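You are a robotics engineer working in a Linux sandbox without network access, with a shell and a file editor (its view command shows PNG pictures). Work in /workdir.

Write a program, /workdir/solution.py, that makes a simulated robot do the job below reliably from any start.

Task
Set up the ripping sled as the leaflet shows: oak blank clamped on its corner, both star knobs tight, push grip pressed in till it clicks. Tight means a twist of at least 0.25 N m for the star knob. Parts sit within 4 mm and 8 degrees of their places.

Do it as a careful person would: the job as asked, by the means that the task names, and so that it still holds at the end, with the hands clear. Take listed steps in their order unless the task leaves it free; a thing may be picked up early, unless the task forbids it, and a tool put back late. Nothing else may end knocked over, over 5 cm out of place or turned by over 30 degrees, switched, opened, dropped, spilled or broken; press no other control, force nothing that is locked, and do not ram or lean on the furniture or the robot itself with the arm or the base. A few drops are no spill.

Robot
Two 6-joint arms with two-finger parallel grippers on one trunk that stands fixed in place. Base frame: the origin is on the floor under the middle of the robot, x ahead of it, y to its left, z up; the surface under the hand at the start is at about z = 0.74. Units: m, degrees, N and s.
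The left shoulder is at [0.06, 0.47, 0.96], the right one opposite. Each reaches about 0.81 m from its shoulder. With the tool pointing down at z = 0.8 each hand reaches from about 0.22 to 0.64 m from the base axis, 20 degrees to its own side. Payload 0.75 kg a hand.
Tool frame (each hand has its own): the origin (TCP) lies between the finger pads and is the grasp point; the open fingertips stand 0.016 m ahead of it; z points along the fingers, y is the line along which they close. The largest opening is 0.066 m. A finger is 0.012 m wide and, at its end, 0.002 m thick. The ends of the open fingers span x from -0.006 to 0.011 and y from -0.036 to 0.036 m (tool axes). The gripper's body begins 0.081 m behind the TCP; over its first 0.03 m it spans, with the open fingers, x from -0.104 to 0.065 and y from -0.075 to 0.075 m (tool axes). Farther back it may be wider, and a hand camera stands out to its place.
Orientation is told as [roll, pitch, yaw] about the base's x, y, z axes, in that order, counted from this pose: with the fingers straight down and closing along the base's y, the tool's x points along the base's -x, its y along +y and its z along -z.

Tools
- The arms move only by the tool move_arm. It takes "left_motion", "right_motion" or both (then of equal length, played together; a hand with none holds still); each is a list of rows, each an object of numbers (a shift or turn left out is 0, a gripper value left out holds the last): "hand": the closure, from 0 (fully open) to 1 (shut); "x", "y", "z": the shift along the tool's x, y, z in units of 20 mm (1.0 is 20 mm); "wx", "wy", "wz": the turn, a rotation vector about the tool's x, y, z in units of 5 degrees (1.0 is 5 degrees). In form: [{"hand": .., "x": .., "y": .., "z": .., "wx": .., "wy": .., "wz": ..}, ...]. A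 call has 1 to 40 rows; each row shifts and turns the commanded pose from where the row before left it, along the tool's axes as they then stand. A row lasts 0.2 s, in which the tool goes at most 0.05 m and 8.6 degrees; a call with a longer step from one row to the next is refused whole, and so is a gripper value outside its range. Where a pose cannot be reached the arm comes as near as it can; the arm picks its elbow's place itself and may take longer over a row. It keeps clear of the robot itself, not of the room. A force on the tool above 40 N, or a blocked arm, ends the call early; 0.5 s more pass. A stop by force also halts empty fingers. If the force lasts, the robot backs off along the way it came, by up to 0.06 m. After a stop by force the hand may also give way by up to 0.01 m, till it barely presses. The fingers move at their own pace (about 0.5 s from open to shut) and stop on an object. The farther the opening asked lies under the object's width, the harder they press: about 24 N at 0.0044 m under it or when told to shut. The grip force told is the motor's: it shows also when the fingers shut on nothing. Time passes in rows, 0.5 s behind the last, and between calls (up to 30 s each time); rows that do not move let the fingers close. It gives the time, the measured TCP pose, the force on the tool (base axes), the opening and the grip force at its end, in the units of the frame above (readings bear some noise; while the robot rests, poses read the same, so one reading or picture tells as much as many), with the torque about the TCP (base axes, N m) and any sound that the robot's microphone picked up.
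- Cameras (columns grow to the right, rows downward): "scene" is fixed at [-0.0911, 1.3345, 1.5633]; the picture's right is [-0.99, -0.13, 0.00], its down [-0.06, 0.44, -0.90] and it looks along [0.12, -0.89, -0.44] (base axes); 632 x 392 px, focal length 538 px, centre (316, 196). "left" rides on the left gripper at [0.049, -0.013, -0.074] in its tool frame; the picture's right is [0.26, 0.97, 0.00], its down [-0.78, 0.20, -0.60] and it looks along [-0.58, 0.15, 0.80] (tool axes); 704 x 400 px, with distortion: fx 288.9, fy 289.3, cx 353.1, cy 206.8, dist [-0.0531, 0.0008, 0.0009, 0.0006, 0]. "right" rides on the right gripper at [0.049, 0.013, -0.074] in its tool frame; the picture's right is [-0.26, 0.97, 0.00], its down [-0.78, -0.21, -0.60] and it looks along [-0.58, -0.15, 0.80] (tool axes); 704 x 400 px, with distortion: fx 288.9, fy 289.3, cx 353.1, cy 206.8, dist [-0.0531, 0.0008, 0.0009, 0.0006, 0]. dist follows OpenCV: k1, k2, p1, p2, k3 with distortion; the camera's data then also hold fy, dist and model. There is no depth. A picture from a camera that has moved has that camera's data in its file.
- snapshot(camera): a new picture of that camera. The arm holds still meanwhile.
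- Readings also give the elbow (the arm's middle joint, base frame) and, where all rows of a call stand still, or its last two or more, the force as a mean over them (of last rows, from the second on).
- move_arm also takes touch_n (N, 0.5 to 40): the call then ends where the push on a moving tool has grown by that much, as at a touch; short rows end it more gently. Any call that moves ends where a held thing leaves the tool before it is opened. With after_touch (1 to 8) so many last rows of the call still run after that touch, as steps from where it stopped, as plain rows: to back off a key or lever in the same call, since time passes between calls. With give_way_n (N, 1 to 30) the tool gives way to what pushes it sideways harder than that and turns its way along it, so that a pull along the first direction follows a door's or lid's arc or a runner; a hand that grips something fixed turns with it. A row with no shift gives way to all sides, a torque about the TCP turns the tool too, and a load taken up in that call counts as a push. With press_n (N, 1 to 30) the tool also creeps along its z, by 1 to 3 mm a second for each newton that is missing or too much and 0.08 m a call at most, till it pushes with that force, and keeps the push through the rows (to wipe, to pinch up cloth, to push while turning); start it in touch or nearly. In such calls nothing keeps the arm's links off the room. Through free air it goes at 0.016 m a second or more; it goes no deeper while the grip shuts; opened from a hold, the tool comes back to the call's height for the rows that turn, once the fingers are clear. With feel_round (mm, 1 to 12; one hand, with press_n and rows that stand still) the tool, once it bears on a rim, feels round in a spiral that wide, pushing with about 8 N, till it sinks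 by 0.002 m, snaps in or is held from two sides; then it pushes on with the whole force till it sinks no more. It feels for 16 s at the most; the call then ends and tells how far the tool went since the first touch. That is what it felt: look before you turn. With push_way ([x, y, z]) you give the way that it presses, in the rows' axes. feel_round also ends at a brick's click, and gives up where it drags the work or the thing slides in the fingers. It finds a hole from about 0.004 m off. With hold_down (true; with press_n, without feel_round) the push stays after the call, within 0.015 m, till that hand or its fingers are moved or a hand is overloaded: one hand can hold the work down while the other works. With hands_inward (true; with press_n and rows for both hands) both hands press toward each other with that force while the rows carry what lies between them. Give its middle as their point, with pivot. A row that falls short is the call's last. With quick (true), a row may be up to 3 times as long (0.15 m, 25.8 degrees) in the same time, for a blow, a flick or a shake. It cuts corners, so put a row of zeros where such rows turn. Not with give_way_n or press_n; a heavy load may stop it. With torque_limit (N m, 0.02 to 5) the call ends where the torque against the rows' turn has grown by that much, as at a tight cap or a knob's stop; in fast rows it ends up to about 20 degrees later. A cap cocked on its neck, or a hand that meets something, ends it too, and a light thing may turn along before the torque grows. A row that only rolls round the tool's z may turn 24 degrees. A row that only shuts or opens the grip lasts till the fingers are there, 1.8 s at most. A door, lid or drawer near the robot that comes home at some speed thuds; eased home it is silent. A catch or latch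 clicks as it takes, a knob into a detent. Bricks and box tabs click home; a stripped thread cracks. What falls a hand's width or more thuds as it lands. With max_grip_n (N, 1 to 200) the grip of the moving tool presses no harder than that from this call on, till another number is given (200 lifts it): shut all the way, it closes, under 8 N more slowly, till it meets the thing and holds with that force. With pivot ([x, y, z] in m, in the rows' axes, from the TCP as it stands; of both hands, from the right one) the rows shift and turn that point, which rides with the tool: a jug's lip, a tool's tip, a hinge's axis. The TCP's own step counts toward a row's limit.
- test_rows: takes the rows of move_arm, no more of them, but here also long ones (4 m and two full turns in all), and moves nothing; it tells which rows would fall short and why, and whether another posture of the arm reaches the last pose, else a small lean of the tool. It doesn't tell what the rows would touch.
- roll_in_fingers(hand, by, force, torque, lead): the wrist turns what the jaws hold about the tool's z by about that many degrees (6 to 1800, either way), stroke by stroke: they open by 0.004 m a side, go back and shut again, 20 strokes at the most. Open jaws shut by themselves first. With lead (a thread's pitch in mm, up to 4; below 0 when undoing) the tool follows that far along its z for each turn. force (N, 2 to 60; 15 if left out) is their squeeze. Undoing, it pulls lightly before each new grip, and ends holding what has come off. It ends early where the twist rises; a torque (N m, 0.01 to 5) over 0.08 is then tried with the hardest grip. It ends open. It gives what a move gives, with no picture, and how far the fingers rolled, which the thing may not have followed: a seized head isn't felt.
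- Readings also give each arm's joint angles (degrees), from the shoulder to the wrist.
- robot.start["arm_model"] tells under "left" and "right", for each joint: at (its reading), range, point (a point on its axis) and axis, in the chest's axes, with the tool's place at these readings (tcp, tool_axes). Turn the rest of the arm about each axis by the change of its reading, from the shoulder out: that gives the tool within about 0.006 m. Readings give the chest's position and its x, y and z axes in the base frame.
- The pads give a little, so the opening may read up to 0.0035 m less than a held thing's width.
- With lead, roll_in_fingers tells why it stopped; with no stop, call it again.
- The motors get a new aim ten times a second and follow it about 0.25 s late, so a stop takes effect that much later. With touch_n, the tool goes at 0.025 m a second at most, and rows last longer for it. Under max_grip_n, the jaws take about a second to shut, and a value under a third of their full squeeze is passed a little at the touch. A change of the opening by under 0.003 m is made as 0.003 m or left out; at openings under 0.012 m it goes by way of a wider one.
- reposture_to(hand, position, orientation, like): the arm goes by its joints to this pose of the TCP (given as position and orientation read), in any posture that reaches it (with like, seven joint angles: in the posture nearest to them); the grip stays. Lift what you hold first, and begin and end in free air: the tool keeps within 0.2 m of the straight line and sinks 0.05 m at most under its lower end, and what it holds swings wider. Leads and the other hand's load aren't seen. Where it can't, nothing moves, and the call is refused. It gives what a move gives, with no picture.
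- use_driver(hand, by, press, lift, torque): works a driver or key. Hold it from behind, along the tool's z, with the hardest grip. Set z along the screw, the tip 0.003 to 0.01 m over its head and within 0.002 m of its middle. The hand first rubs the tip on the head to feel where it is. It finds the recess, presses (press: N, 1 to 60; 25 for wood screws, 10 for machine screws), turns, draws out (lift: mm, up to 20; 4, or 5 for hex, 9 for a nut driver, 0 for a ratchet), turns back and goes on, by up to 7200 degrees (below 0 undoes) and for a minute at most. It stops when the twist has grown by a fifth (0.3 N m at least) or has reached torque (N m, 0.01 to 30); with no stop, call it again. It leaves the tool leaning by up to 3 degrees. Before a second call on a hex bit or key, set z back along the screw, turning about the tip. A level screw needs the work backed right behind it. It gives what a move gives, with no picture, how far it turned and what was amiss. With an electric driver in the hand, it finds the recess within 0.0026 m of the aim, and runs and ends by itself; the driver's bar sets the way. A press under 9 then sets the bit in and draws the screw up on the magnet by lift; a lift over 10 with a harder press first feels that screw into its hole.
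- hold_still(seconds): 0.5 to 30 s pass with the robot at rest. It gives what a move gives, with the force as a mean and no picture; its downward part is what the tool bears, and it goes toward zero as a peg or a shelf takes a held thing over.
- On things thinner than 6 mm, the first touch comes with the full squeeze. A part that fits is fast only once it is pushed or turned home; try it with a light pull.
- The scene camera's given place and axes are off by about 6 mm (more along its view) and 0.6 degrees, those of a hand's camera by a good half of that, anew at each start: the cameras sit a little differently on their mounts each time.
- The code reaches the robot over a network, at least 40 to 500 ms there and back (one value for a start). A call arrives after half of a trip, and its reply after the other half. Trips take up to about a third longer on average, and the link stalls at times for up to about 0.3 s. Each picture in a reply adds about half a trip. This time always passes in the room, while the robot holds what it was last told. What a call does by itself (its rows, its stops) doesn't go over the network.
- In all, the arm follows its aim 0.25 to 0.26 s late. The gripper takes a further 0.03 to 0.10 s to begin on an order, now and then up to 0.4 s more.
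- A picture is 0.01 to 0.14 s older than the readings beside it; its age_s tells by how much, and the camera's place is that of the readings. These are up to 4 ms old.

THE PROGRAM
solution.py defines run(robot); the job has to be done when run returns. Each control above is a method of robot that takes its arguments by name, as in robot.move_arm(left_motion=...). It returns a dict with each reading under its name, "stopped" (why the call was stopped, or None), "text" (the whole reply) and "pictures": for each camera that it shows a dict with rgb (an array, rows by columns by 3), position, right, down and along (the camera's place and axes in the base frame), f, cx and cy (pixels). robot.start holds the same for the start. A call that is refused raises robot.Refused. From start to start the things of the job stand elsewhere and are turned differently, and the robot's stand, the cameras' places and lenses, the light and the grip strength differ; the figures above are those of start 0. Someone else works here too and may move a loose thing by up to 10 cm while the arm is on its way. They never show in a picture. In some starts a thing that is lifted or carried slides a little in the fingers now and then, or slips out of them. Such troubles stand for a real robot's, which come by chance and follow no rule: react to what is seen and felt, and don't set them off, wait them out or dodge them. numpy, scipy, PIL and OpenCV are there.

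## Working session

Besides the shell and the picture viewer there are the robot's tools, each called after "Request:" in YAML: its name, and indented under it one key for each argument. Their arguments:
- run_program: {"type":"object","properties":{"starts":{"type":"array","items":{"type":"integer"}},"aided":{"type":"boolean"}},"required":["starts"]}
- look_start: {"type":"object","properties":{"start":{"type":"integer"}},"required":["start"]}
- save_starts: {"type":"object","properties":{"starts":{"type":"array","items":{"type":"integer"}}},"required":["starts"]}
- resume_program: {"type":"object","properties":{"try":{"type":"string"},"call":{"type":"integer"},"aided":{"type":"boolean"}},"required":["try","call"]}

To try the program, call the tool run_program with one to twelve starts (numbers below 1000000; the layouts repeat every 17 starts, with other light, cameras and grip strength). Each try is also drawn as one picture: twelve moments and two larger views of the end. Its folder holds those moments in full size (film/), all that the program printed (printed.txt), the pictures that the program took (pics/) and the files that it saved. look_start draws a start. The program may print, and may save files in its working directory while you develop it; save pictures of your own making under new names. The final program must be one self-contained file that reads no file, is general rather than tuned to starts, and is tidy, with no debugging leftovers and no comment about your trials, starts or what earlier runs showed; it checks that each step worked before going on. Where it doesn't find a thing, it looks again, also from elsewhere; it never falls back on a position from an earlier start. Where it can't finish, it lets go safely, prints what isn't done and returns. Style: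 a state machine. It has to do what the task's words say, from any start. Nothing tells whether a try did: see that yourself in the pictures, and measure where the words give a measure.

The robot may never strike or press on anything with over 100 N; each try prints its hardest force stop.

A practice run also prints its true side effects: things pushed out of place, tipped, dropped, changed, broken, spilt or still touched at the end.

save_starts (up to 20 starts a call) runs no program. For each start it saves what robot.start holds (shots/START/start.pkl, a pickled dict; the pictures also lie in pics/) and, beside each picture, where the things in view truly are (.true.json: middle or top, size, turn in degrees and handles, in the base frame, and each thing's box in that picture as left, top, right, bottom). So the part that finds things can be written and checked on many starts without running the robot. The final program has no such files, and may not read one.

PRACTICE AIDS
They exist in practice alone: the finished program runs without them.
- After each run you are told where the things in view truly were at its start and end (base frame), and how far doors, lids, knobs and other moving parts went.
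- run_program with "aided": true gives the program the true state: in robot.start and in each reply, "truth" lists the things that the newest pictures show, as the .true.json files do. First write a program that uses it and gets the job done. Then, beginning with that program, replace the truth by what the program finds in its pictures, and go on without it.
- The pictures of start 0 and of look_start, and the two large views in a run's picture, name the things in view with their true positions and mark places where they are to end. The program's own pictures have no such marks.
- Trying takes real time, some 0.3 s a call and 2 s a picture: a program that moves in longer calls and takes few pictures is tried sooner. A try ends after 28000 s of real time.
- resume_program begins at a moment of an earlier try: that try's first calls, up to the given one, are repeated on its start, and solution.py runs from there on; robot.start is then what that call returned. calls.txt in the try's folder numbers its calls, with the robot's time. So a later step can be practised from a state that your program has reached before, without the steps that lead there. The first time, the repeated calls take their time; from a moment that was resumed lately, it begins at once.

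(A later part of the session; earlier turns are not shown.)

```bash
cd /workdir; cat src/j_rig.py
```

```text
from i_plan import *


# ---------------------------------------------------------------- the robot at the table

TABLE = 0.74
LOOK = unit([0, -0.42, 1])
# Views for the left arm: the spot from a middle, the camera's distance, and the tool's swing, tilt and roll.
SLED_VIEWS = [(0, 0, 0.3, 0, 0, 0), (0, 0, 0.24, 30, 15, -60), (0, 0, 0.24, -30, 15, 60), (0, 0, 0.22, 0, 35, 0),
              (0, 0, 0.27, 0, 10, 100)]
TABLE_VIEWS = [(-0.18, 0.04, 0.32, 0, 0, -45), (-0.22, 0.2, 0.32, 0, -20, -20), (-0.17, 0.33, 0.32, 0, -10, 10),
               (0, 0.3, 0.32, 0, 0, 60), (0.02, 0.36, 0.32, 0, 25, 0), (0.18, 0.36, 0.32, 0, 15, 0),
               (0.18, 0.2, 0.32, 30, 15, -30), (0.17, 0, 0.32, 0, 20, -30)]
CLOSE_VIEWS = [(0, 0, 0.18, 0, 15, -60), (0, 0, 0.18, 0, 15, 50)]
NEAR_VIEWS = [(0, 0, 0.3, 0, 0, -70), (0, 0, 0.27, 0, 10, 0), (0, 0, 0.3, 0, 0, 70)]


class Lost(Trouble):
    """A thing that isn't where it was thought to be."""

    def __init__(self, thing):
        super().__init__(f"the {thing.kind.name} isn't where it was")
        self.thing = thing


def upright(turn):
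    """The tool's turn with its tilt taken out."""
    axis = np.cross(turn[:, 2], -UP)
    return rot(unit(axis) * math.atan2(norm(axis), -turn[2, 2])) @ turn


def is_plain(pose, sight):
    """Whether a washer at this pose is between the pads and shows its face; edge on, any straight edge looks like it."""
    off = apply(inv(sight.arm.pose()), pose[:3, 3]) - PAD
    return abs(off[0]) < 10 * MM and off[2] < 8 * MM and abs(pose[:3, 2] @ unit(sight.camera[:3, 3] - pose[:3, 3])) > 0.4


class Rig:
    """Both arms and what they know of the table: how they get about, and how they look at things."""

    def __init__(self, robot):
        self.link = Link(robot)
        self.arms = self.link.arms
        self.table, self.gauge, self.sled, self.things, self.missing = TABLE, None, None, [], []
        self.clutter = np.full(Space.X.shape, 0.18, np.float32)
        self.bare = np.zeros(Space.X.shape, bool)
        self.remap()

    # ------------------------------------------------------------ getting about

    def chart(self, but=(), extra=()):
        standing = [thing for thing in self.things if thing.carrier not in self.arms and thing not in but]
        return Space(self.table, self.clutter, self.bare, bodies(standing) + list(extra))

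    def remap(self, *but):
        self.space = self.chart(but)

    def other(self, arm):
        return self.arms[1 - self.arms.index(arm)]

    def load(self, arm):
        return next((thing for thing in self.things if thing.carrier is arm), None)

    def hull(self, arm, widths):
        """Points all over the gripper and what it holds; the fingers are at these openings if it holds nothing."""
        load = self.load(arm)
        fingers = [finger for width in ([arm.width] if load else widths) for finger in on_fingers(FINGER_SKIN, width)]
        return np.vstack([BODY_SKIN, *fingers] + ([apply(load.local, load.kind.cloud[::5])] if load else []))

    def rise(self, arm, points):
        """Lifts the hand straight up, as far as the arm can, till these points of it are clear of all around."""
        poses = np.array([shift(z=z) @ arm.pose() for z in np.arange(7) * 10 * MM])
        q, spare = arm.joints(poses)
        within = np.logical_and.accumulate((spare > 3 * MM) & (arm.room(q) > 6 * DEG))
        steps = np.where(within, np.minimum(self.space.clear(poses, points), 9 * MM), -np.inf).argmax()
        if steps:
            say("   rise", steps, self.space.clear(poses, points) / MM)  #dev
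            arm.glide(poses[steps])

    def travel(self, arm, goal, width=None):
        """Goes to these joint readings, over all that stands in the way."""
        points, ways = self.hull(arm, [arm.width] if width is None else np.linspace(arm.width, width, 4)), []
        self.rise(arm, points)
        if width is not None:
            arm.hand = 1 - width / OPEN
        for lifts in sorted(itertools.product((0, 4, 8, 14, 22), repeat=2), key=sum):
            corners = [arm.q] + [q - [0, lift * DEG, 0, 0, 0, 0] for q, lift in zip((arm.q, goal), lifts) if lift] + [goal]
            poses = arm.pose(np.vstack([np.linspace(a, b, 3 + int(np.abs(a - b).max() / 0.04))
                                        for a, b in zip(corners, corners[1:])]))
            height = (poses[:, 2, :3] @ points.T).min(1) + poses[:, 2, 3] - self.table
            clear = np.minimum(self.space.clear(poses, points), height - 0.06)
            along = np.r_[0, np.cumsum(np.linalg.norm(np.diff(poses[:, :3] @ [0.08, 0, 0, 1], axis=0), axis=1))]
            need = np.minimum(np.minimum(clear[0] + 0.3 * along, clear[-1] + 0.3 * (along[-1] - along)), 0.03)
            ways.append(((clear - need).min() - sum(lifts) * 0.05 * MM, corners))
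            if (clear - need).min() > -3 * MM:
                break
        if max(way[0] for way in ways) < -6 * MM: say("   tight travel", max(way[0] for way in ways) / MM)  #dev
        arm.move(*max(ways, key=lambda way: way[0])[1][1:])

    def park(self, arm):
        goal = arm.joints(frame(rot_z(-0.3 * arm.sign) @ DOWN, arm.shoulder + [0.27, 0.02 * arm.sign, 0.09]))[0]
        if np.abs(goal - arm.q).max() > 0.12:
            self.travel(arm, goal)

    def use(self, arm):
        """Readies one arm for work, and gets the other out of its way."""
        self.remap()
        self.park(self.other(arm))
        arm.sync()

    def vantage(self, arm, point, distance, turn):
        """Joint readings at which the camera looks at a point from about so far, the tool turned about like this."""
        options = np.array(list(itertools.product(range(-40, 41, 10), range(-30, 51, 10), (1, 1.2, 1.45, 1.75))))
        outward = rot_z(heading(point - arm.shoulder))
        poses = np.tile(np.eye(4), (len(options), 1, 1))
        poses[:, :3, :3] = outward @ spin(1, -options[:, 1] * DEG) @ outward.T @ spin(2, options[:, 0] * DEG) @ turn
        ahead = arm.seat[:3, 3] + distance * options[:, 2:] * (arm.seat[:3, :3] @ LOOK)
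        poses[:, :3, 3] = point - (poses[:, :3, :3] @ ahead[..., None])[..., 0]
        q, spare = arm.joints(poses)
        fine = (spare > 0.01) & (arm.room(q) > 8 * DEG) & (self.space.clear(poses, self.hull(arm, [OPEN])) > 0.018)
        cost = (((options - [0, 0, 1]) / [20, 10, 0.12]) ** 2).sum(1)
        return q[fine][cost[fine].argmin()] if fine.any() else None

    # ------------------------------------------------------------ looking

    def look(self, arm):
        picture = self.link.call("snapshot", camera=arm.side)["pictures"][arm.side]
        LOG["pics"].append(dict(n=LOG["count"], side=arm.side, q=arm.q, w=arm.width, cam=arm.camera(), seat=arm.seat, tool=arm.pose(), truth=self.link.reply.get("truth"), tag="", items=[], things=[(t.kind.name, t.pose) for t in self.things], jpg=cv2.imencode(".jpg", np.asarray(picture["rgb"])[..., ::-1], [cv2.IMWRITE_JPEG_QUALITY, 96, cv2.IMWRITE_JPEG_SAMPLING_FACTOR, cv2.IMWRITE_JPEG_SAMPLING_FACTOR_444])[1], meta={k: v for k, v in picture.items() if k != "rgb"}))  #dev
        return Sight(arm, picture).mask()

    def tour(self, arm, middle, views, spin_by=0):
        """Takes these views round a point, as far as the arm can."""
        sights, side = [], -arm.sign
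        for x, y, distance, swing, tilt, roll in views:
            point = middle + [x, side * y, 0]
            turn = rot_z(heading(point - arm.shoulder) + side * swing * DEG) @ rot_y(-tilt * DEG) @ DOWN
            q = self.vantage(arm, point, distance, turn @ rot_z(side * (roll + spin_by) * DEG))
            if q is not None:
                self.travel(arm, q, None if self.load(arm) else OPEN)
                sights.append(self.look(arm))
        return sights

    def view(self, arm, thing, turn):
        """Pictures of a resting thing from close by: of its middle, or of both ends of a long one."""
        sights, half = [], thing.kind.cloud[:, 1].max() * thing.pose[:3, 1] * 0.8
        for point in [thing.middle + half, thing.middle - half] if thing.kind is BLANK else [thing.middle]:
            q = self.vantage(arm, point, 0.165, upright(turn))
            if q is not None:
                self.travel(arm, q, OPEN)
                sights.insert(0, self.look(arm))
        sights = sights or self.tour(arm, thing.middle, NEAR_VIEWS[1:2])
        if not sights:
            raise Trouble(f"there is no way to look at the {thing.kind.name}")
        return sights

    def assembly(self):
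        """The sled and the parts that sit snugly in it, as one shape."""
        shape = Shape()
        shape.join(SLED.shape, np.eye(4), 1)
        for thing in self.things:
            if thing.snug:
                shape.join(thing.kind.shape, thing.local, 3)
        return shape

    def lock(self, sight, reach):
        """The sled's match in a picture, within so many millimetres of its place; None if it isn't plain to see."""
        cov, shape, pose = 4 * self.gauge.doubt(sight), self.assembly(), self.sled.pose
        others = bodies([thing for thing in self.things if not thing.snug], self.sled)
        others.append((GRIPPER, self.other(sight.arm).pose()))
        match = fit([(sight.view, sight.camera, others)], shape, pose, cov, (5, 3, 2, 1.2, 0.8, 0.8))
        if reach and match.count > 20 and (match.score < 0.64 or cov[3, 3] > DEG ** 2):
            wide = roam(sight, shape, pose, cov + spread(5, 5, 0, 0, 0, 3), others, reach)
            say("   roamed", match.score, "->", wide.score, wide.count, gap(pose, wide.pose) / U6)  #dev
            match = wide if wide.merit > max(match.merit + 0.04, 0.56) and wide.count > 80 else match
        say("   sled", match.score, match.count, gap(pose, match.pose) / U6)  #dev
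        return match if match.merit > 0.54 else None

    def fix(self, sight, reach=0):
        """Corrects the sled's place and the arm's errors by a picture; gives the sled's pose as that one shows it."""
        self.gauge.loosen(0.5 * MM, 0.2 * DEG)
        match = self.lock(sight, reach)
        if match is None:
            return None
        shown("fix", (SLED, match.pose))  #dev
        moved = gap(self.sled.pose, match.pose)
        if norm(moved[:2]) > 3 * MM or abs(moved[5]) > DEG:
            self.gauge.loosen(norm(moved[:2]), abs(moved[5]))
        seen = inv(sight.camera) @ match.pose
        self.gauge.learn([(sight.arm, sight.q, seen, match.info)])
        return sight.camera @ seen

    def regain(self, arm):
        """Finds the sled again from farther off."""
        for view in NEAR_VIEWS:
            for sight in self.tour(arm, self.sled.pose[:3, 3], [view]):
                if self.fix(sight, 42) is not None:
                    return self.remap()
                match = find_sled(sight, self.assembly(), self.table, spread(20, 20, 1, 0.3, 0.3, 8))
                if match.score > 0.58 and match.count > 150:
                    self.gauge.move(match.pose)
                    self.fix(sight)
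                    return self.remap()
        raise Trouble("the sled isn't to be seen")

    def refit(self, thing, sights):
        """A resting thing's match in pictures from close by, the newest first."""
        kind, others, widths = thing.kind, bodies(self.things, thing), (6, 4, 2, 1.2, 0.8)
        square = squared(kind, thing.pose, self.table)
        prior = thing.pose if square is None else square
        shifts = np.array([shift(x, y) for x in np.arange(-9, 10, 3) * MM for y in np.arange(-9, 10, 3) * MM])
        scores = scan(sights[0].view, kind.shape, inv(sights[0].camera) @ prior, inv(prior) @ shifts @ prior, 9)
        starts, match = [prior] + peaks(scores, shifts @ prior, 2, 4 * MM), NO_MATCH
        if square is not None:
            match = best(lay_over(kind, start, resting(kind, start, 3, 4, 0.5, 0.2), sights, others, widths) for start in starts)
        if kind is WASHER and 0 < match.score < 0.6 and len(sights) > 1:
            match = best([match, lay_over(kind, match.pose, resting(kind, square, 3, 4, 0.5, 0.2), sights[:1], others, widths)])
        if kind.leans or match.score < 0.66:
            askew = best(lay_over(kind, start, resting(kind, start, 3, 4, 3, 6), sights, others, widths)
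                         for start in starts + [thing.pose])
            sunk = apply(askew.pose, kind.cloud)[:, 2].min() < self.table - 1.2 * MM
            say("   askew", match.score, askew.score, gap(prior, askew.pose) / U6)  #dev
            match = askew if askew.merit > match.merit + (0.1 if sunk else 0.04) else match
        say("   locate", kind.name, match.score, match.sureness, match.count, gap(prior, match.pose) / U6)  #dev
        return match

    def locate(self, thing, sights):
        """Sets a resting thing's pose by pictures from close by, the newest first."""
        match = self.refit(thing, sights)
        shown("locate", (thing.kind, match.pose))  #dev
        newest = lay_over(thing.kind, match.pose, spread(1, 1, 1, 1, 1, 1), sights[:1], bodies(self.things, thing), (1.2, 0.8))
        mistaken = any(is_same(thing.kind, match.pose, other) for other in self.things if other is not thing)
        # The outlines of turned wood are faint, so its colour counts as well.
        least = 0.31 if thing.kind in (POST, GRIP) and tinted(thing.kind, match.pose, sights[:1]) > 0.6 else 0.38
        if match.sureness < least or newest.count > 30 and newest.score < least - 0.08 or mistaken:
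            raise Lost(thing)
        sunk = self.table - apply(match.pose, thing.kind.cloud)[:, 2].min() if thing.kind is WASHER else 0
        thing.place(shift(z=max(sunk - 0.2 * MM, 0)) @ match.pose, thing.carrier)

    def behold(self, thing, sight):
        """Sets a held thing's pose in the fingers by a picture."""
        kind, others, prior = thing.kind, bodies(self.things, thing), thing.pose
        pad = inv(thing.local) @ shift(*PAD)
        cov = adjoint(pad) @ spread(1.2, 0.6, 1.2, 2, 5, 2) @ adjoint(pad).T
        slides = np.array([pad @ frame(rot_y(a * DEG), mm(x, 0, z)) @ inv(pad)
                           for a in range(-36, 37, 6) for x in range(-12, 13, 3) for z in range(-9, 13, 3)])
        scores = scan(sight.view, kind.shape, inv(sight.camera) @ prior, slides, 11, 100)
        stayed, *slid = [lay_over(kind, prior @ slide, cov, [sight], others, (6, 4, 2, 1.2, 0.8, 0.8))
                         for slide in [np.eye(4)] + peaks(scores, slides, 3, 4 * MM)]
        if kind is WASHER:
            slid = [match for match in slid if is_plain(match.pose, sight)]
        least = np.clip(0.58, stayed.score + 0.1, stayed.score + 0.17)
        match = best([stayed] + [match for match in slid if match.score > least and match.evidence > stayed.evidence + 10])
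        say("   behold" if match is stayed else "   SLID", kind.name, match.score, match.count, gap(prior @ pad, match.pose @ pad) / U6, [round(m.score, 2) for m in [stayed] + slid])  #dev
        shown("behold", (kind, match.pose))  #dev
        if match.merit > 0.42:
            thing.place(match.pose, thing.carrier)

    def witness(self, thing, goal):
        """Sets a long held thing's pose by the other hand's picture of its end and the sled, which it hides from its own."""
        holder, arm, reach = thing.carrier, self.other(thing.carrier), thing.kind.cloud[:, 1].max()
        end = min(apply(goal, [(0, reach, 0), (0, -reach, 0)]), key=lambda point: norm(point - arm.shoulder))
        hand = [(GRIPPER, holder.pose())]
        self.space = self.chart(extra=hand + [(thing.kind.shape, thing.pose)])
        arm.sync()
        for sight in self.tour(arm, end, [(0, 0, 0.18, 0, 0, -45)]):
            sled = self.fix(sight, 21)
            if sled is None:
                self.regain(arm)
                break
            match = best(lay_over(thing.kind, thing.pose @ shift(y=y), spread(2, 3, 2, 1.5, 2, 1.5), [sight],
                                  bodies(self.things, thing) + hand, (6, 4, 2, 1.2, 0.8, 0.8)) for y in mm(0, -5, 5, -10, 10))
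            say("   witness", match.score, match.count, gap(thing.pose, match.pose) / U6, "z", (match.pose - thing.pose)[:3, 3] / MM)  #dev
            shown("witness", (thing.kind, match.pose))  #dev
            if match.merit > 0.5:
                thing.place(self.sled.pose @ inv(sled) @ match.pose, holder)
        self.remap()

    def observe(self, thing, seated):
        """Looks at a held part and its seat, which is given in the sled's frame; gives the seat as the hand will find it."""
        sight, sled = self.look(thing.carrier), None
        self.behold(thing, sight)
        if thing.kind is BLANK:
            self.witness(thing, self.sled.pose @ seated)
        else:
            sled = self.fix(sight, 9)
        return (self.sled.pose if sled is None else sled) @ seated

    def is_seated(self, arm, thing, seated):
        """Looks at a part that was let go in its seat, which is given in the sled's frame, and notes where it truly is."""
        def near(pose, metres):
            off = gap(self.sled.pose @ seated, pose)
            return norm(off[:3]) < metres and norm(off[3:]) < 7 * DEG

        self.use(arm)
        kind, sights = thing.kind, self.view(arm, thing, arm.pose()[:3, :3])
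        if self.fix(sights[0], 21) is None:
            self.regain(arm)
        # From straight above, an end stop that leans in its pocket looks much like one that stands.
        for again in (False, True) if near(thing.pose, 10 * MM) and kind is not STOP else (True,):
            sights = sights + self.tour(arm, thing.middle, CLOSE_VIEWS) if again else sights
            goal, others = self.sled.pose @ seated, bodies(self.things, thing)
            snug = lay_over(kind, goal, resting(kind, goal, 0.7, 2, 0.3, 0.5), sights, others, (3, 2, 1.2, 0.8))
            leaning = [goal @ frame(rot_y(a * DEG), mm(-a / 5, 0, 3 + abs(a) / 7)) for a in (-35, -10, 10, 35)]
            free = best(lay_over(kind, start, spread(2, 2, 2, 4, 4, 4), sights, others, (6, 4, 2, 1.2, 0.8))
                        for start in [goal, thing.pose, shift(z=8 * MM) @ goal] + leaning * (kind in (VEE, STOP)))
            say("   SEATED?", kind.name, snug.score, snug.count, gap(goal, snug.pose) / U6, "free", free.score, gap(goal, free.pose) / U6)  #dev
            shown("seated", (kind, (snug if snug.merit > free.merit - 0.1 else free).pose))  #dev
            least = max(0.42, free.merit - (0.1 if again or near(free.pose, 5 * MM) else 0.02))
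            for match in (snug, free):
                if match.merit > least and near(match.pose, 3.2 * MM):
                    thing.place(match.pose, self.gauge, kind in (VEE, STOP, GRIP, POST, BLANK))
                    return True
            if free.merit > (0.45 if again else max(0.58, snug.merit + 0.22)):
                thing.place(free.pose)
                return False
        raise Lost(thing)

    # ------------------------------------------------------------ looking round

    def overview(self, arm):
        """A picture that shows the sled, and the sled's pose in it."""
        for x, y in ((0.48, 0), (0.45, 0.15), (0.45, -0.15), (0.6, 0), (0.35, 0)):
            for sight in self.tour(arm, np.array([x, y, self.table]), [(0, 0, 0.39, 0, 0, -45)]):
                match = find_sled(sight, SLED.shape, self.table, spread(20, 20, 15, 4, 4, 8))
                if match.score > 0.66 and match.count > 250:
                    return sight, match.pose
        raise Trouble("the sled isn't to be seen")

    def calibrate(self):
        """Finds the sled, and from views of it, how far the arms and their cameras are from their readings."""
        sightings, taken = [], []
        for arm in self.arms:
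            self.use(arm)
            first, pose = self.overview(arm)
            if arm is self.arms[0]:
                level = frame(rot_z(heading(pose[:3, 0])), [*pose[:2, 3], self.table]) @ SLED.rests[0]
                self.gauge = Gauge(self.arms, level)
                self.sled = Thing(SLED, level, self.gauge)
                self.things = [self.sled]
                self.clutter[np.hypot(Space.X - level[0, 3], Space.Y - level[1, 3]) < 0.33] = 0.1
                self.remap()
            sights = [first] + self.tour(arm, self.sled.pose[:3, 3], SLED_VIEWS)
            arm.seat, score = find_mount([sight.unmask().view for sight in sights[:3]], arm.width, arm.seat)
            say("mount", arm.side, score)  #dev
            count = 0
            for sight in sights:
                match = self.lock(sight.mask(), 42)
                if match and match.score > 0.68 and match.count > 60:
                    sightings.append((arm, sight.q, inv(sight.camera) @ match.pose, match.info))
                    self.gauge.learn(sightings, afresh=True)
                    count += 1
            if count < 3 or score < 0.55:
                raise Trouble(f"the {arm.side} camera couldn't be set by the sled")
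            taken += sights + self.tour(arm, self.sled.pose[:3, 3], TABLE_VIEWS)
        for sight in taken:
            match = self.lock(sight, 0) if all(sight.q is not q for _, q, _, _ in sightings) else None
            if match and match.score > 0.72 and match.count > 150:
                sightings.append((sight.arm, sight.q, inv(sight.camera) @ match.pose, match.info))
        self.gauge.learn(sightings, afresh=True)
        self.gauge.anchor()
        self.table = (self.sled.pose @ inv(SLED.rests[0]))[2, 3]
        say("errors", [arm.errors[5:11] / DEG for arm in self.arms], "sled", self.sled.pose[:3, 3] / MM)  #dev
        return taken

    def lacking(self, kind):
        return kind.count - sum(thing.kind is kind for thing in self.things)

    def take_stock(self, sights):
        """Adds the things that these pictures show on the table and that aren't known yet, and maps the rest."""
        for kind in filter(self.lacking, KINDS):
            seeds = seeds_for(kind, sights, self.table, self.things, self.lacking(kind))
            self.things += find(kind, seeds, sights, self.things, self.lacking(kind))
        self.map_table(sights)

    def map_table(self, sights):
        """Notes what else stands on the table, and the bare table among the kit."""
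        heights, bare = carve(sights, self.table, self.things)
        self.clutter = heights * ~(footprints(self.things, self.table, 0.012) & (heights < 0.03))
        among = np.zeros(heights.shape, np.uint8)
        corners = np.argwhere(footprints(self.things, self.table, 0.008))[:, ::-1].astype(np.int32)
        cv2.fillConvexPoly(among, cv2.convexHull(corners), 1)
        self.bare = (bare | footprints(self.things[1:], self.table, 0.012)) & (cv2.dilate(among, np.ones((13, 13))) > 0)
        self.remap()

    def ground(self):
        """The table with the known things on it."""
        return Space(self.table, np.zeros_like(self.clutter), self.bare, bodies(self.things), True)

    def suspects(self, kind, spot, reach, sights):
        """The places within so far of a spot where the pictures hint at a thing of this kind, the likeliest first."""
        ground, turns, places = self.ground(), lies(kind), []
        tiles = [spot + [x, y, 0] for x, y in itertools.product(np.arange(-12, 13) * 0.1, repeat=2) if math.hypot(x, y) <= reach]
        away = cv2.distanceTransform(np.uint8(~self.bare), cv2.DIST_L2, 3) * Space.CELL
        guesses = [fallen(kind, turns, tile, 48 * MM, sights, ground, False) for tile in tiles
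                   if PLATFORM[0] < tile[0] < 0.86 and abs(tile[1]) < 0.8 and away[Space.cells(tile)] < 0.22]
        poses = peaks(*map(np.concatenate, zip(*guesses)), 50, 8 * MM) if guesses else []

        def promise(match):
            foreign = self.clutter[Space.cells(apply(match.pose, kind.cloud))].mean() > 0.015
            return match.sureness - 0.3 * min(norm(apply(match.pose, kind.middle) - spot), 0.3) - 0.12 * foreign

        for match in sorted(likeliest(kind, poses, 7, sights, ground, self.things), key=promise, reverse=True):
            middle = apply(match.pose, kind.middle)
            if match.sureness > 0.34 and middle[0] > PLATFORM[0] + 0.02 and all(norm(middle - place) > 0.025 for place in places):
                say("   suspect", match.sureness, middle / MM, "lying", kind.lying(match.pose))  #dev
                places.append(middle)
        return places

    def miss(self, thing):
        """Takes a thing off the map and puts it on the list of those to look for."""
        thing.place(thing.pose)
        self.things.remove(thing)
        self.missing.append(thing)

    def recheck(self, spot, sights):
        """Misses the loose parts near a spot that aren't in their places in these pictures."""
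        for thing in [thing for thing in self.things if thing.kind.pinches and not thing.carrier]:
            if norm(thing.middle - spot) < 0.06 + thing.kind.radius:
                match = lay_over(thing.kind, thing.pose, resting(thing.kind, thing.pose, 3, 5, 1.5, 3), sights,
                                 bodies(self.things, thing), (6, 4, 2, 1.2, 0.8))
                say("   recheck", thing.kind.name, match.sureness, match.count)  #dev
                if match.count > 150 and match.sureness < 0.33:
                    self.miss(thing)

    def close_ups(self, kind, spot):
        """Pictures of a spot, from as close by as suits a thing of this kind."""
        arm = min(self.arms, key=lambda arm: norm(arm.shoulder - spot))
        self.use(arm)
        return self.tour(arm, spot, [(0, 0, 0.15 + kind.radius, 0, 10, roll) for roll in (-75, 0, 75)])

    def examine(self, kind, spot, reach, least):
        """Looks from close by for a thing of this kind within so far of a spot, however it lies; tells if it is there."""
        sights = self.close_ups(kind, spot)
        self.recheck(spot, sights)
        match = pick_out(kind, spot, reach, sights, self.ground(), self.things)
        say("   examined", match.sureness, match.merit, apply(match.pose, kind.middle) / MM, "lying", kind.lying(match.pose), "up", match.pose[2, :3])  #dev
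        if sights: shown("examine", (kind, match.pose))  #dev
        thing = Thing(kind, match.pose)
        if match.sureness < least + 0.08 * (self.clutter[Space.cells(thing.middle)] > 0.012):
            return False
        closer = self.refit(thing, sights)
        thing.place((closer if closer.merit > match.merit - 0.08 else match).pose)
        self.things.append(thing)
        self.clutter[footprints([thing], self.table, 0.015)] = 0
        return True

    def fill_gaps(self, sights):
        """Has a closer look where the survey's pictures hint at the washers' rail or a part that is still lacking."""
        if self.lacking(WASHER):
            self.things = [thing for thing in self.things if thing.kind is not RAIL]
            places = self.suspects(RAIL, self.sled.pose[:3, 3], 1.2, sights)[:2]
            self.take_stock(sights + [sight for place in places for sight in self.close_ups(RAIL, place)])
        for kind in KINDS:
            places = self.suspects(kind, self.sled.pose[:3, 3], 1.2, sights) if kind.pinches and self.lacking(kind) else []
            for place in places[:3]:
                if self.lacking(kind):
                    self.examine(kind, place, 28 * MM, 0.5)

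    def seek(self, kind, spot, rounds):
        """Looks for a missing thing round the spot where it was last, and then all over the table; less choosy each round."""
        sights, seen, least, sled = [], [], 0.46 - 0.025 * rounds, self.sled.pose[:3, 3]
        spot = np.r_[spot[:2], self.table]
        near, far = sorted(self.arms, key=lambda arm: norm(arm.shoulder - spot))
        for arms, point, views, reach in (([near], spot, NEAR_VIEWS, 0.15), ([far], spot, NEAR_VIEWS, 0.45),
                                          ([near, far], sled, TABLE_VIEWS, 1.2)):
            for arm in arms:
                self.use(arm)
                sights += self.tour(arm, point, views, (0, 35, -35)[rounds % 3])
            places = [place for place in self.suspects(kind, spot, reach, sights)
                      if all(norm(place - other) > 0.025 for other in seen)][:4 if point is sled else 2]
            if any(self.examine(kind, place, 28 * MM, least) for place in places):
                return True
            if not seen and self.examine(kind, spot, 72 * MM, least):
                return True
            seen += places + [spot]
        return False
```

```bash
cd /workdir; cat src/l_job.py; cat src/e_parts.py
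```

```text
from k_hands import *


# ---------------------------------------------------------------- the job

def pair(kind, x, y, z, depth, **more):
    return [Seat(kind, x, side * y, z, depth, **more) for side in (1, -1)]


def leaflet():
    """The leaflet's steps in their order, each with its seats."""
    return [pair(VEE, -32, 70, -8, 8), pair(STOP, -32, 129, -14, 14), [Seat(GRIP, 38, 0, -12.8, 13)],
            pair(POST, 44, 70, -13, 13), [Seat(BLANK, -32, 0, 29, 30, roll=45)], pair(BAR, 10, 70, 50, 26),
            pair(WASHER, 10, 70, 66, 10, ease=5.5), pair(KNOB, 10, 70, 67.5, 8.5, ease=7.3, sweep=4)]


# Where to aim beside a seat's middle, try after try, in millimetres.
ROSETTE = mm((0, 0), (0, 0), (0, 1.3), (0, -1.3), (1.3, 0), (-1.3, 0))


class Job:
    """The state machine. Each state is a method that gives the next one."""

    MOST_TROUBLES = 10
    MOST_SEARCHES = 3
    MOST_STOPS = 12
    MOST_STATES = 900

    def __init__(self, robot):
        self.rig, self.steps = Hands(robot), leaflet()
        self.foreman = Foreman(self.rig, self.steps)
        self.plan, self.seat, self.seated, self.trouble, self.lost = Plan(), None, None, None, None
        self.troubles = self.doubts = self.tries = self.searches = 0

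    def run(self, state):
        for _ in range(self.MOST_STATES):
            say(state.__name__.upper(), "t", round(LOG.get("clock", 0)))  #dev
            keep(self, state)  #dev
            try:
                state = state()
            except (Trouble, ValueError) as trouble:
                say("TROUBLE", trouble, "" if isinstance(trouble, Trouble) else "CRASH" + traceback.format_exc())  #dev
                self.trouble, self.troubles = trouble, self.troubles + 1
                state = self.recover if self.troubles <= self.MOST_TROUBLES else None
            if state is None:
                break
        self.finish()

    def open_seats(self):
        return next(filter(None, ([seat for seat in step if not seat.done] for step in self.steps)), [])

    def survey(self):
        """Finds the sled, sets the arms by it, and finds the parts and what else stands on the table."""
        sights = self.rig.calibrate()
        self.rig.take_stock(sights)
        self.rig.fill_gaps(sights)
        return self.choose

    def choose(self):
        """Settles what is to be done next."""
        seats, foreman = self.open_seats(), self.foreman
        if not seats:
            return None
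        self.seat, self.tries = next((seat for seat in seats if seat.thing), seats[0]), 0
        if self.seat.thing:
            return self.click if self.seat.kind is GRIP else self.tighten if self.seat.tight else self.screw
        if max(foreman.stops.values(), default=0) > self.MOST_STOPS:
            self.trouble = f"no hand gets the {self.seat.kind.name} to its seat"
            return None
        if self.searches >= self.MOST_SEARCHES:
            return None
        if not self.rig.missing and not foreman.loose(self.seat.kind):
            self.rig.missing.append(Thing(self.seat.kind, self.rig.sled.pose))
        if self.rig.missing:
            return self.seek
        self.plan = foreman.next_move(seats)
        if self.plan is None:
            self.plan = Plan()
            raise Lost(foreman.loose(self.seat.kind)[0])
        tell_plan(self.plan)  #dev
        return self.fetch

    def seek(self):
        """Looks for a part that is missing; one that isn't needed yet is looked for again when its turn comes."""
        thing = self.rig.missing[0]
        if not self.rig.seek(thing.kind, thing.middle, self.searches) and thing.kind is self.seat.kind:
            self.searches += 1
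            raise Trouble(f"the {thing.kind.name} isn't to be found")
        self.rig.missing.remove(thing)
        return self.choose

    def fetch(self):
        """Takes the part up."""
        plan = self.plan
        self.foreman.shunned.append(plan.thing.pose @ plan.hold.grasp)
        if self.rig.take(plan.thing, plan.hold, self.doubts > 1):
            self.doubts = 0
            return self.carry
        self.foreman.shunned.pop()
        self.doubts += 1
        return self.choose

    def carry(self):
        """Brings the part over its goal; plans anew if it has slid in the fingers or the sled has moved."""
        rig, plan = self.rig, self.plan
        thing, hold, sled = plan.thing, plan.hold, rig.sled.pose
        over = shift(z=plan.seat.depth if plan.seat else 0)
        sight = rig.hover(thing, hold, over @ plan.target)
        if plan.seat and thing.kind is not BLANK and rig.fix(sight, 21) is None:
            rig.regain(hold.arm)
            rig.hover(thing, hold, over @ rig.sled.pose @ inv(sled) @ plan.target)
        if plan.seat:
            plan.target = rig.sled.pose @ inv(sled) @ plan.target
        slid = gap(hold.shut, inv(thing.local))
        if norm(slid[3:]) > 7 * DEG or norm(slid[:3]) > 5 * MM or norm(gap(sled, rig.sled.pose)[:2]) > 8 * MM:
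            hold.grasp = hold.shut = inv(thing.local)
            hold.cost = 0.0
            planner, seats = self.foreman.planner(thing), self.foreman.seats(thing.kind)
            other = planner.way([hold], plan.seat) if plan.seat else planner.indirect([hold], seats[0])
            if other.hold:
                self.plan = other
                tell_plan(self.plan)  #dev
                return self.carry
        return self.insert if plan.seat else self.set_down

    def set_down(self):
        """Puts the part on the table, to be taken anew."""
        self.foreman.stops[self.plan.thing.kind] += 1
        self.rig.set_down(self.plan.thing, self.plan.hold, self.plan.target)
        return self.choose

    def insert(self):
        """Puts the part into its seat and lets go of it."""
        rig, plan = self.rig, self.plan
        thing, hold, self.seat = plan.thing, plan.hold, plan.seat
        self.seated, aside = inv(rig.sled.pose) @ plan.target, ROSETTE[self.tries % len(ROSETTE)]
        self.tries, rig.link.clicked = self.tries + 1, False
        put_in = rig.start_thread if thing.kind is KNOB else rig.insert
        if not put_in(thing, hold, plan.seat, self.seated, aside) and not (thing.kind is GRIP and rig.link.clicked):
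            plan.seat.misses += 1
            if self.tries > len(ROSETTE):
                raise Trouble(f"the {thing.kind.name} doesn't go in")
            hold.arm.sync()
            hold.arm.glide(shift(z=plan.seat.depth + 0.01 + (plan.target - thing.pose)[2, 3]) @ hold.arm.pose(), 0.006)
            plan.target = rig.sled.pose @ self.seated
            return self.carry
        thing.place(thing.pose, rig.gauge)
        rig.withdraw(hold)
        if thing.kind is KNOB:
            self.seat.thing = thing
            return self.screw
        return self.check

    def check(self):
        """Looks whether the part sits in its seat; if it doesn't, it counts as loose again."""
        rig, plan = self.rig, self.plan
        clicked = plan.thing.kind is GRIP and rig.link.clicked
        if not rig.is_seated(plan.hold.arm, plan.thing, self.seated) and not clicked:
            raise Trouble(f"the {plan.thing.kind.name} isn't in its seat")
        self.seat.thing = plan.thing
        return self.click if plan.thing.kind is GRIP and not clicked else self.tick

    def tick(self):
        """Ticks the seat off."""
        say("DONE", self.seat.kind.name)  #dev
        self.seat.done, self.foreman.shunned, self.foreman.stops = True, [], collections.Counter()
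        self.troubles = self.searches = 0
        return self.choose

    def click(self):
        """Presses the push grip in till it clicks."""
        if not self.rig.push_home(self.seat.thing, self.seat):
            raise Trouble("the push grip hasn't clicked")
        return self.tick

    def take_knob(self):
        """Takes hold of the knob on its stud for a stroke; gives the hold, the stroke's angle and the knob's axis."""
        rig, seat = self.rig, self.seat
        if seat.stroke is None:
            seat.stroke = self.foreman.planner(seat.thing).stroke(seat, self.foreman.shunned)
            say("STROKE", seat.stroke[0].arm.side, seat.stroke[1] / DEG, float(seat.stroke[0].cost), "tilt", math.degrees(math.acos(-seat.stroke[0].grasp[2, 2])))  #dev
        hold, angle = seat.stroke
        return hold, angle, rig.regrip(seat.thing, hold, shift(z=max(seat.height, 0)) @ seat.pose)

    def screw(self):
        """Gives the knob one stroke."""
        rig, seat = self.rig, self.seat
        hold, angle, point = self.take_knob()
        hold.arm.bear(2, point)
        went = rig.orbit(hold.arm, point, angle, 0.02, 2, **({"torque_limit": 0.2} if seat.height < 0.7 * PITCH else {}))
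        seat.turned += went
        say("   turned", seat.turned / DEG)  #dev
        rig.release(hold)
        if seat.height < -seat.ease:
            raise Trouble("the star knob doesn't get tight")
        return self.tighten if went < angle - 4 * DEG else self.screw

    def tighten(self):
        """Turns the knob on till it is tight. The other knob, if that was tight before, is then tried once more."""
        rig, seat = self.rig, self.seat
        hold, _, point = self.take_knob()
        went, twist = rig.tighten(hold.arm, point)
        seat.turned += went
        say("   TWIST", twist, "after", went / DEG, "in all", seat.turned / DEG)  #dev
        rig.release(hold)
        if twist < 1.6 * TIGHT:
            return self.screw
        if twist < 2 * TIGHT and not seat.snug:
            seat.snug = True
            return self.tighten
        rig.leave()
        if seat.height > 3 * MM:
            raise Trouble("the star knob binds before it is down")
        for twin in self.steps[-1]:
            twin.done = twin.done and seat.tight
        seat.tight = True
        return self.tick

    def recover(self):
        """Gets the hands free after a trouble."""
        rig = self.rig
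        if len(rig.things) < 2:
            return self.survey
        self.lost = self.trouble.thing if isinstance(self.trouble, Lost) else None
        if self.seat and self.seat.stroke:
            self.foreman.shunned.append(rig.sled.pose @ self.seat.pose @ self.seat.stroke[0].grasp)
            self.seat.stroke = None
        for arm in rig.arms:
            arm.sync()
            load, pinching = rig.load(arm), arm.hand > 0.9 and arm.width > 4 * MM
            if load and pinching and load is not self.lost:
                return self.put_aside
            if pinching:
                arm.grip(min(arm.width + 12 * MM, OPEN))
            self.lost = load or self.lost
        rig.leave()
        return self.write_off if self.lost else self.choose

    def put_aside(self):
        """Plans to set down the part that a hand still holds after a trouble."""
        thing, hold = self.plan.thing, self.plan.hold
        self.rig.bare[footprints([Thing(thing.kind, self.plan.target)], self.rig.table, 0.01)] = False
        self.rig.lift(thing, hold, 0.03)
        hold.grasp, hold.shut, hold.cost = inv(thing.local), inv(thing.local), 0.0
        plan = self.foreman.planner(thing).indirect([hold], self.foreman.seats(thing.kind)[0])
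        self.plan, self.tries = plan if plan.hold else self.plan, 0
        return self.carry

    def write_off(self):
        """Deals with a part that isn't where it was: one that fell right over its seat may have dropped into it."""
        rig, plan, lost = self.rig, self.plan, self.lost
        if lost.carrier in rig.arms and plan.seat and norm((lost.pose - plan.target)[:2, 3]) < 0.02:
            lost.place(lost.pose)
            self.seat, self.seated = plan.seat, inv(rig.sled.pose) @ plan.target
            return self.check
        if not any(seat.thing is lost and seat.turned > 4 * math.pi for seat in self.steps[-1]):
            self.foreman.vacate(lost)
            rig.miss(lost)
        return self.choose

    def finish(self):
        """Lets go of all, takes the hands away, and tells what isn't done."""
        rig = self.rig
        try:
            for arm in rig.arms:
                if rig.load(arm):
                    rig.lower(rig.load(arm), shift(z=rig.table), 0)
                    rig.load(arm).place(rig.load(arm).pose)
                if arm.hand > 0.9:
                    arm.grip(min(arm.width + 12 * MM, OPEN))
            rig.leave()
            for arm in rig.arms:
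                rig.park(arm)
        except Trouble as trouble:
            print("The hands couldn't be taken away:", trouble)
        undone = [seat.kind.name for step in self.steps for seat in step if not seat.done]
        print(f"Not done: {', '.join(undone)} ({self.trouble})" if undone else "The sled is set up.")


def run(robot):
    return debug(robot)  #dev
    job = Job(robot)
    job.run(job.survey)
from d_hand import *


# ---------------------------------------------------------------- the kit, in millimetres

def mm(*values):
    return np.array(values, float) * MM


def box_shape(size_x, size_y, height, x=0.0, cavities=(), spacing=1.5):
    shape = Shape(spacing * MM)
    outline = rectangle(*mm(size_x, size_y, x))
    shape.cage(outline, 0, height * MM)
    shape.solid(prism_planes(outline, 0, height * MM), cavities)
    return shape


def sled_shape():
    """The origin is the middle of the plate's top; the holes for posts and grip are on its +x side."""
    shape, cavities = Shape(3 * MM), []
    plate = rectangle(*mm(129, 300))
    shape.loop(plate, 0)
    shape.circle(*mm(6.05, 0, 38, 0))
    for side in (-1, 1):
        for size_x, size_y, y, depth in ((49.3, 37.3, 70, 8), (31.2, 17.2, 129, 14)):
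            pocket = rectangle(*mm(size_x, size_y, -32, side * y))
            shape.loop(pocket, 0)
            shape.loop(pocket, -depth * MM)
            cavities.append(prism_planes(pocket, -depth * MM, 0.01))
        stud = mm(10, side * 70)
        shape.circle(*mm(6.25, 0, 44, side * 70))
        shape.lathe([mm(3.95, 40), mm(3.95, 74)], *stud)
        shape.circle(*mm(3.1, 76), *stud)
        shape.solid(prism_planes(polygon(3.95 * MM, *stud), 0, 75.5 * MM))
    shape.solid(prism_planes(plate, -18 * MM, 0), cavities)
    return shape


def vee_shape():
    shape = Shape(1.5 * MM)
    profile = mm((-24, 0), (24, 0), (24, 29.8), (14, 29.8), (0, 15.8), (-14, 29.8), (-24, 29.8))
    for (x, z), (x0, z0) in zip(profile, np.roll(profile, 1, 0)):
        shape.line((x, -18 * MM, z), (x, 18 * MM, z))
        for y in mm(-18, 18):
            shape.line((x, y, z), (x0, y, z0))
    groove = np.array([[1, 0, -1, -15.8 * MM], [-1, 0, -1, -15.8 * MM]]) / math.sqrt(2)
    shape.solid(prism_planes(rectangle(*mm(48, 36)), 0, 29.8 * MM), [groove])
    return shape


def post_shape():
    shape = Shape(1.2 * MM)
    shape.rod(*mm(5.7, 0, 13))
    shape.rod(*mm(11, 13, 62))
    shape.lathe(mm((3.95, 62), (3.95, 73)))
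    shape.circle(*mm(3.95, 62))
    shape.circle(*mm(2.55, 74.8))
    shape.solid(prism_planes(polygon(3.95 * MM), *mm(62, 74)))
    return shape


def grip_shape():
    shape = Shape(1.2 * MM)
    profile = mm((12.2, 12.8), (11.4, 19), (9.4, 24), (9.3, 37), (10.8, 44), (14.3, 50), (16.6, 55), (17.4, 60),
                 (17.2, 65), (16.4, 69), (14.5, 72), (9.6, 75.3), (4, 77.3))
    shape.rod(*mm(5.95, 0, 12.8))
    shape.circle(*profile[0])
    shape.lathe(profile)
    for radius, z0, z1 in ((11.6, 12.8, 18), (9, 18, 74), (13.8, 50, 71.5), (16.2, 55, 68.5)):
        shape.solid(prism_planes(polygon(radius * MM), *mm(z0, z1)))
    return shape


def bar_shape():
    """The origin lies under the stud's hole; the hole for the heel post's pin is on its +x side."""
    shape = box_shape(100.3, 23.8, 15.9, -4)
    for x in (0, 34):
        shape.circle(*mm(4.95, 15.9, x))
    return shape


def washer_shape():
    shape = Shape(1.0 * MM)
    shape.circle(*mm(12.1, 2))
    shape.circle(*mm(4.5, 2))
    shape.solid(prism_planes(polygon(11.8 * MM), 0, 1.8 * MM))
    return shape


def knob_shape():
    """A lobe points along x."""
    shape = Shape(1.2 * MM)
    angle = np.arange(96) * 2 * math.pi / 96
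    for mean, z in ((16.75, 23), (18.3, 12.8)):
        radius = mean + 1.57 * np.cos(6 * angle)
        rim = np.c_[radius * np.cos(angle), radius * np.sin(angle), np.full(96, z)] * MM
        shape.add(rim, unit(np.roll(rim, -1, 0) - np.roll(rim, 1, 0)))
    shape.circle(*mm(6.4, 23))
    shape.circle(*mm(4.4, 23))
    shape.circle(*mm(5.1, 0))
    shape.rod(*mm(9.05, 0, 7.3))
    shape.solid(prism_planes(polygon(9 * MM), *mm(7.3, 13.3)))
    shape.solid(prism_planes(polygon(19.4 * MM, sides=6), *mm(13.3, 22.8)))
    return shape


def blank_shape():
    """The origin is the blank's middle; it is long along y."""
    shape = Shape(2.5 * MM)
    outline = rectangle(*mm(29.2, 238.3))
    shape.cage(outline, *mm(-14.6, 14.6))
    shape.solid(prism_planes(outline, *mm(-14.6, 14.6)))
    return shape


def rack_shape():
    shape = box_shape(176, 36, 18, spacing=2.5)
    for x in (-65, 65):
        shape.circle(*mm(6.5, 18, x))
    return shape


def rail_shape():
    """The holder of the washers: a flat foot with a ridge along it."""
    shape = box_shape(90, 40, 4, spacing=2)
    ridge = rectangle(*mm(90, 8))
    shape.loop(ridge, 12 * MM)
    shape.solid(prism_planes(ridge, 0, 12 * MM))
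    return shape


def rest(height, about_x=0, about_y=0):
    return frame(rot_y(about_y * DEG) @ rot_x(about_x * DEG), (0, 0, height * MM))


class Kind:
    """One kind of thing.

    tint: its log red and log blue against green, beside the table's; rests: the ways it can lie, the usual one
    first; turns: how many turns about its z leave it the same; flips: the same for turns about its x or y;
    pinches: where the fingers may take it: the point between the pads, their axis, the width there, a demerit;
    leans: it may well lie askew; rim: the fingers can take it all round, though it doesn't look the same.
    """

    def __init__(self, name, shape, tint, rests, turns, flips=(1, 1), pinches=(), count=1, leans=False, rim=False):
        self.name, self.shape, self.tint, self.rests, self.turns = name, shape, tint, rests, turns
        self.pinches, self.count, self.leans, self.round = pinches, count, leans, turns > 12
        self.cloud = shape.cloud()
        self.middle = np.round((self.cloud.min(0) + self.cloud.max(0)) / 2, 5)
        self.radius = float(np.linalg.norm(self.cloud - self.middle, axis=1).max())
        self.alike = np.array([shift(*self.middle) @ frame(rot_z(a) @ rot_y(b) @ rot_x(c)) @ shift(*-self.middle)
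                               for a in circle(turns) for b in circle(flips[1]) for c in circle(flips[0])])
        self.as_good = np.array([frame(rot_z(a)) for a in circle(24)]) if rim else self.alike

    def lying(self, pose):
        """The number of the rest that this pose comes nearest to."""
        return int(np.argmax([((way @ self.alike)[:, 2, :3] @ pose[2, :3]).max() for way in self.rests]))


SLED = Kind("sled", sled_shape(), (0.12, -0.27), [rest(21)], 1)
RACK = Kind("rack", rack_shape(), (0.16, -0.26), [rest(0)], 2, count=2)
RAIL = Kind("washer rail", rail_shape(), (0.17, -0.28), [rest(0)], 2)
VEE = Kind("vee block", vee_shape(), (0.28, -0.21), [rest(0), rest(24, 0, 90), rest(18, 90), rest(29.8, 180)], 2,
           count=2, pinches=[((0, 0, 15), "y", 36, 0), ((15, 0, 19), "y", 36, 2), ((0, 0, 17), "x", 48, 0.3)])
STOP = Kind("end stop", box_shape(29.4, 15.4, 51.7), (0.74, -0.23), [rest(0), rest(7.7, 90), rest(14.7, 0, 90)], 2, (2, 1),
            count=2, pinches=[((0, 0, z), axis, width, (z - 26) / 20)
                              for z in (26, 35, 44) for axis, width in (("y", 16), ("x", 30))])
GRIP = Kind("push grip", grip_shape(), (0.28, -0.2), [rest(10.1, 0, 83)], 24,
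            leans=True, pinches=[((0, 0, 21), "y", 21.6, 0), ((0, 0, 29), "y", 18.8, 0), ((0, 0, 61), "y", 34.8, 1)])
POST = Kind("heel post", post_shape(), (0.23, -0.33), [rest(0), rest(11, 0, 90)], 24,
            count=2, pinches=[((0, 0, z), "y", 22, (z - 28) / 20) for z in (28, 40, 52)])
BLANK = Kind("blank", blank_shape(), (0.21, -0.38), [rest(15)], 2, (1, 4),
             pinches=[((0, y, 0), "x", 30, y / 12) for y in (0, 22)])
BAR = Kind("clamp bar", bar_shape(), (0.7, -0.07), [rest(0), rest(54.2, 0, -90), rest(11.9, 90)], 1, (2, 1),
           count=2, pinches=[((x, 0, 8.5), "y", 24, abs(x) / 25) for x in (0, 17, -22)] + [((-20, 0, 8), "z", 16, 2)])
WASHER = Kind("washer", washer_shape(), (0, 0), [rest(0), rest(5, 0, 38)], 24,
              count=2, leans=True, pinches=[((0, 0, 1), "y", 24, 0)])
KNOB = Kind("star knob", knob_shape(), (0, 0), [rest(0), rest(8.4, 0, 60), rest(19, 0, 90), rest(23, 180)], 6,
            count=2, rim=True, pinches=[((0, 0, 18), "y", 38.5, 0), ((0, 0, 15.5), "y", 38.5, 3), ((0, 0, 3), "y", 18, 1)])
KINDS = [BLANK, RACK, RAIL, BAR, VEE, STOP, POST, GRIP, KNOB, WASHER]
```

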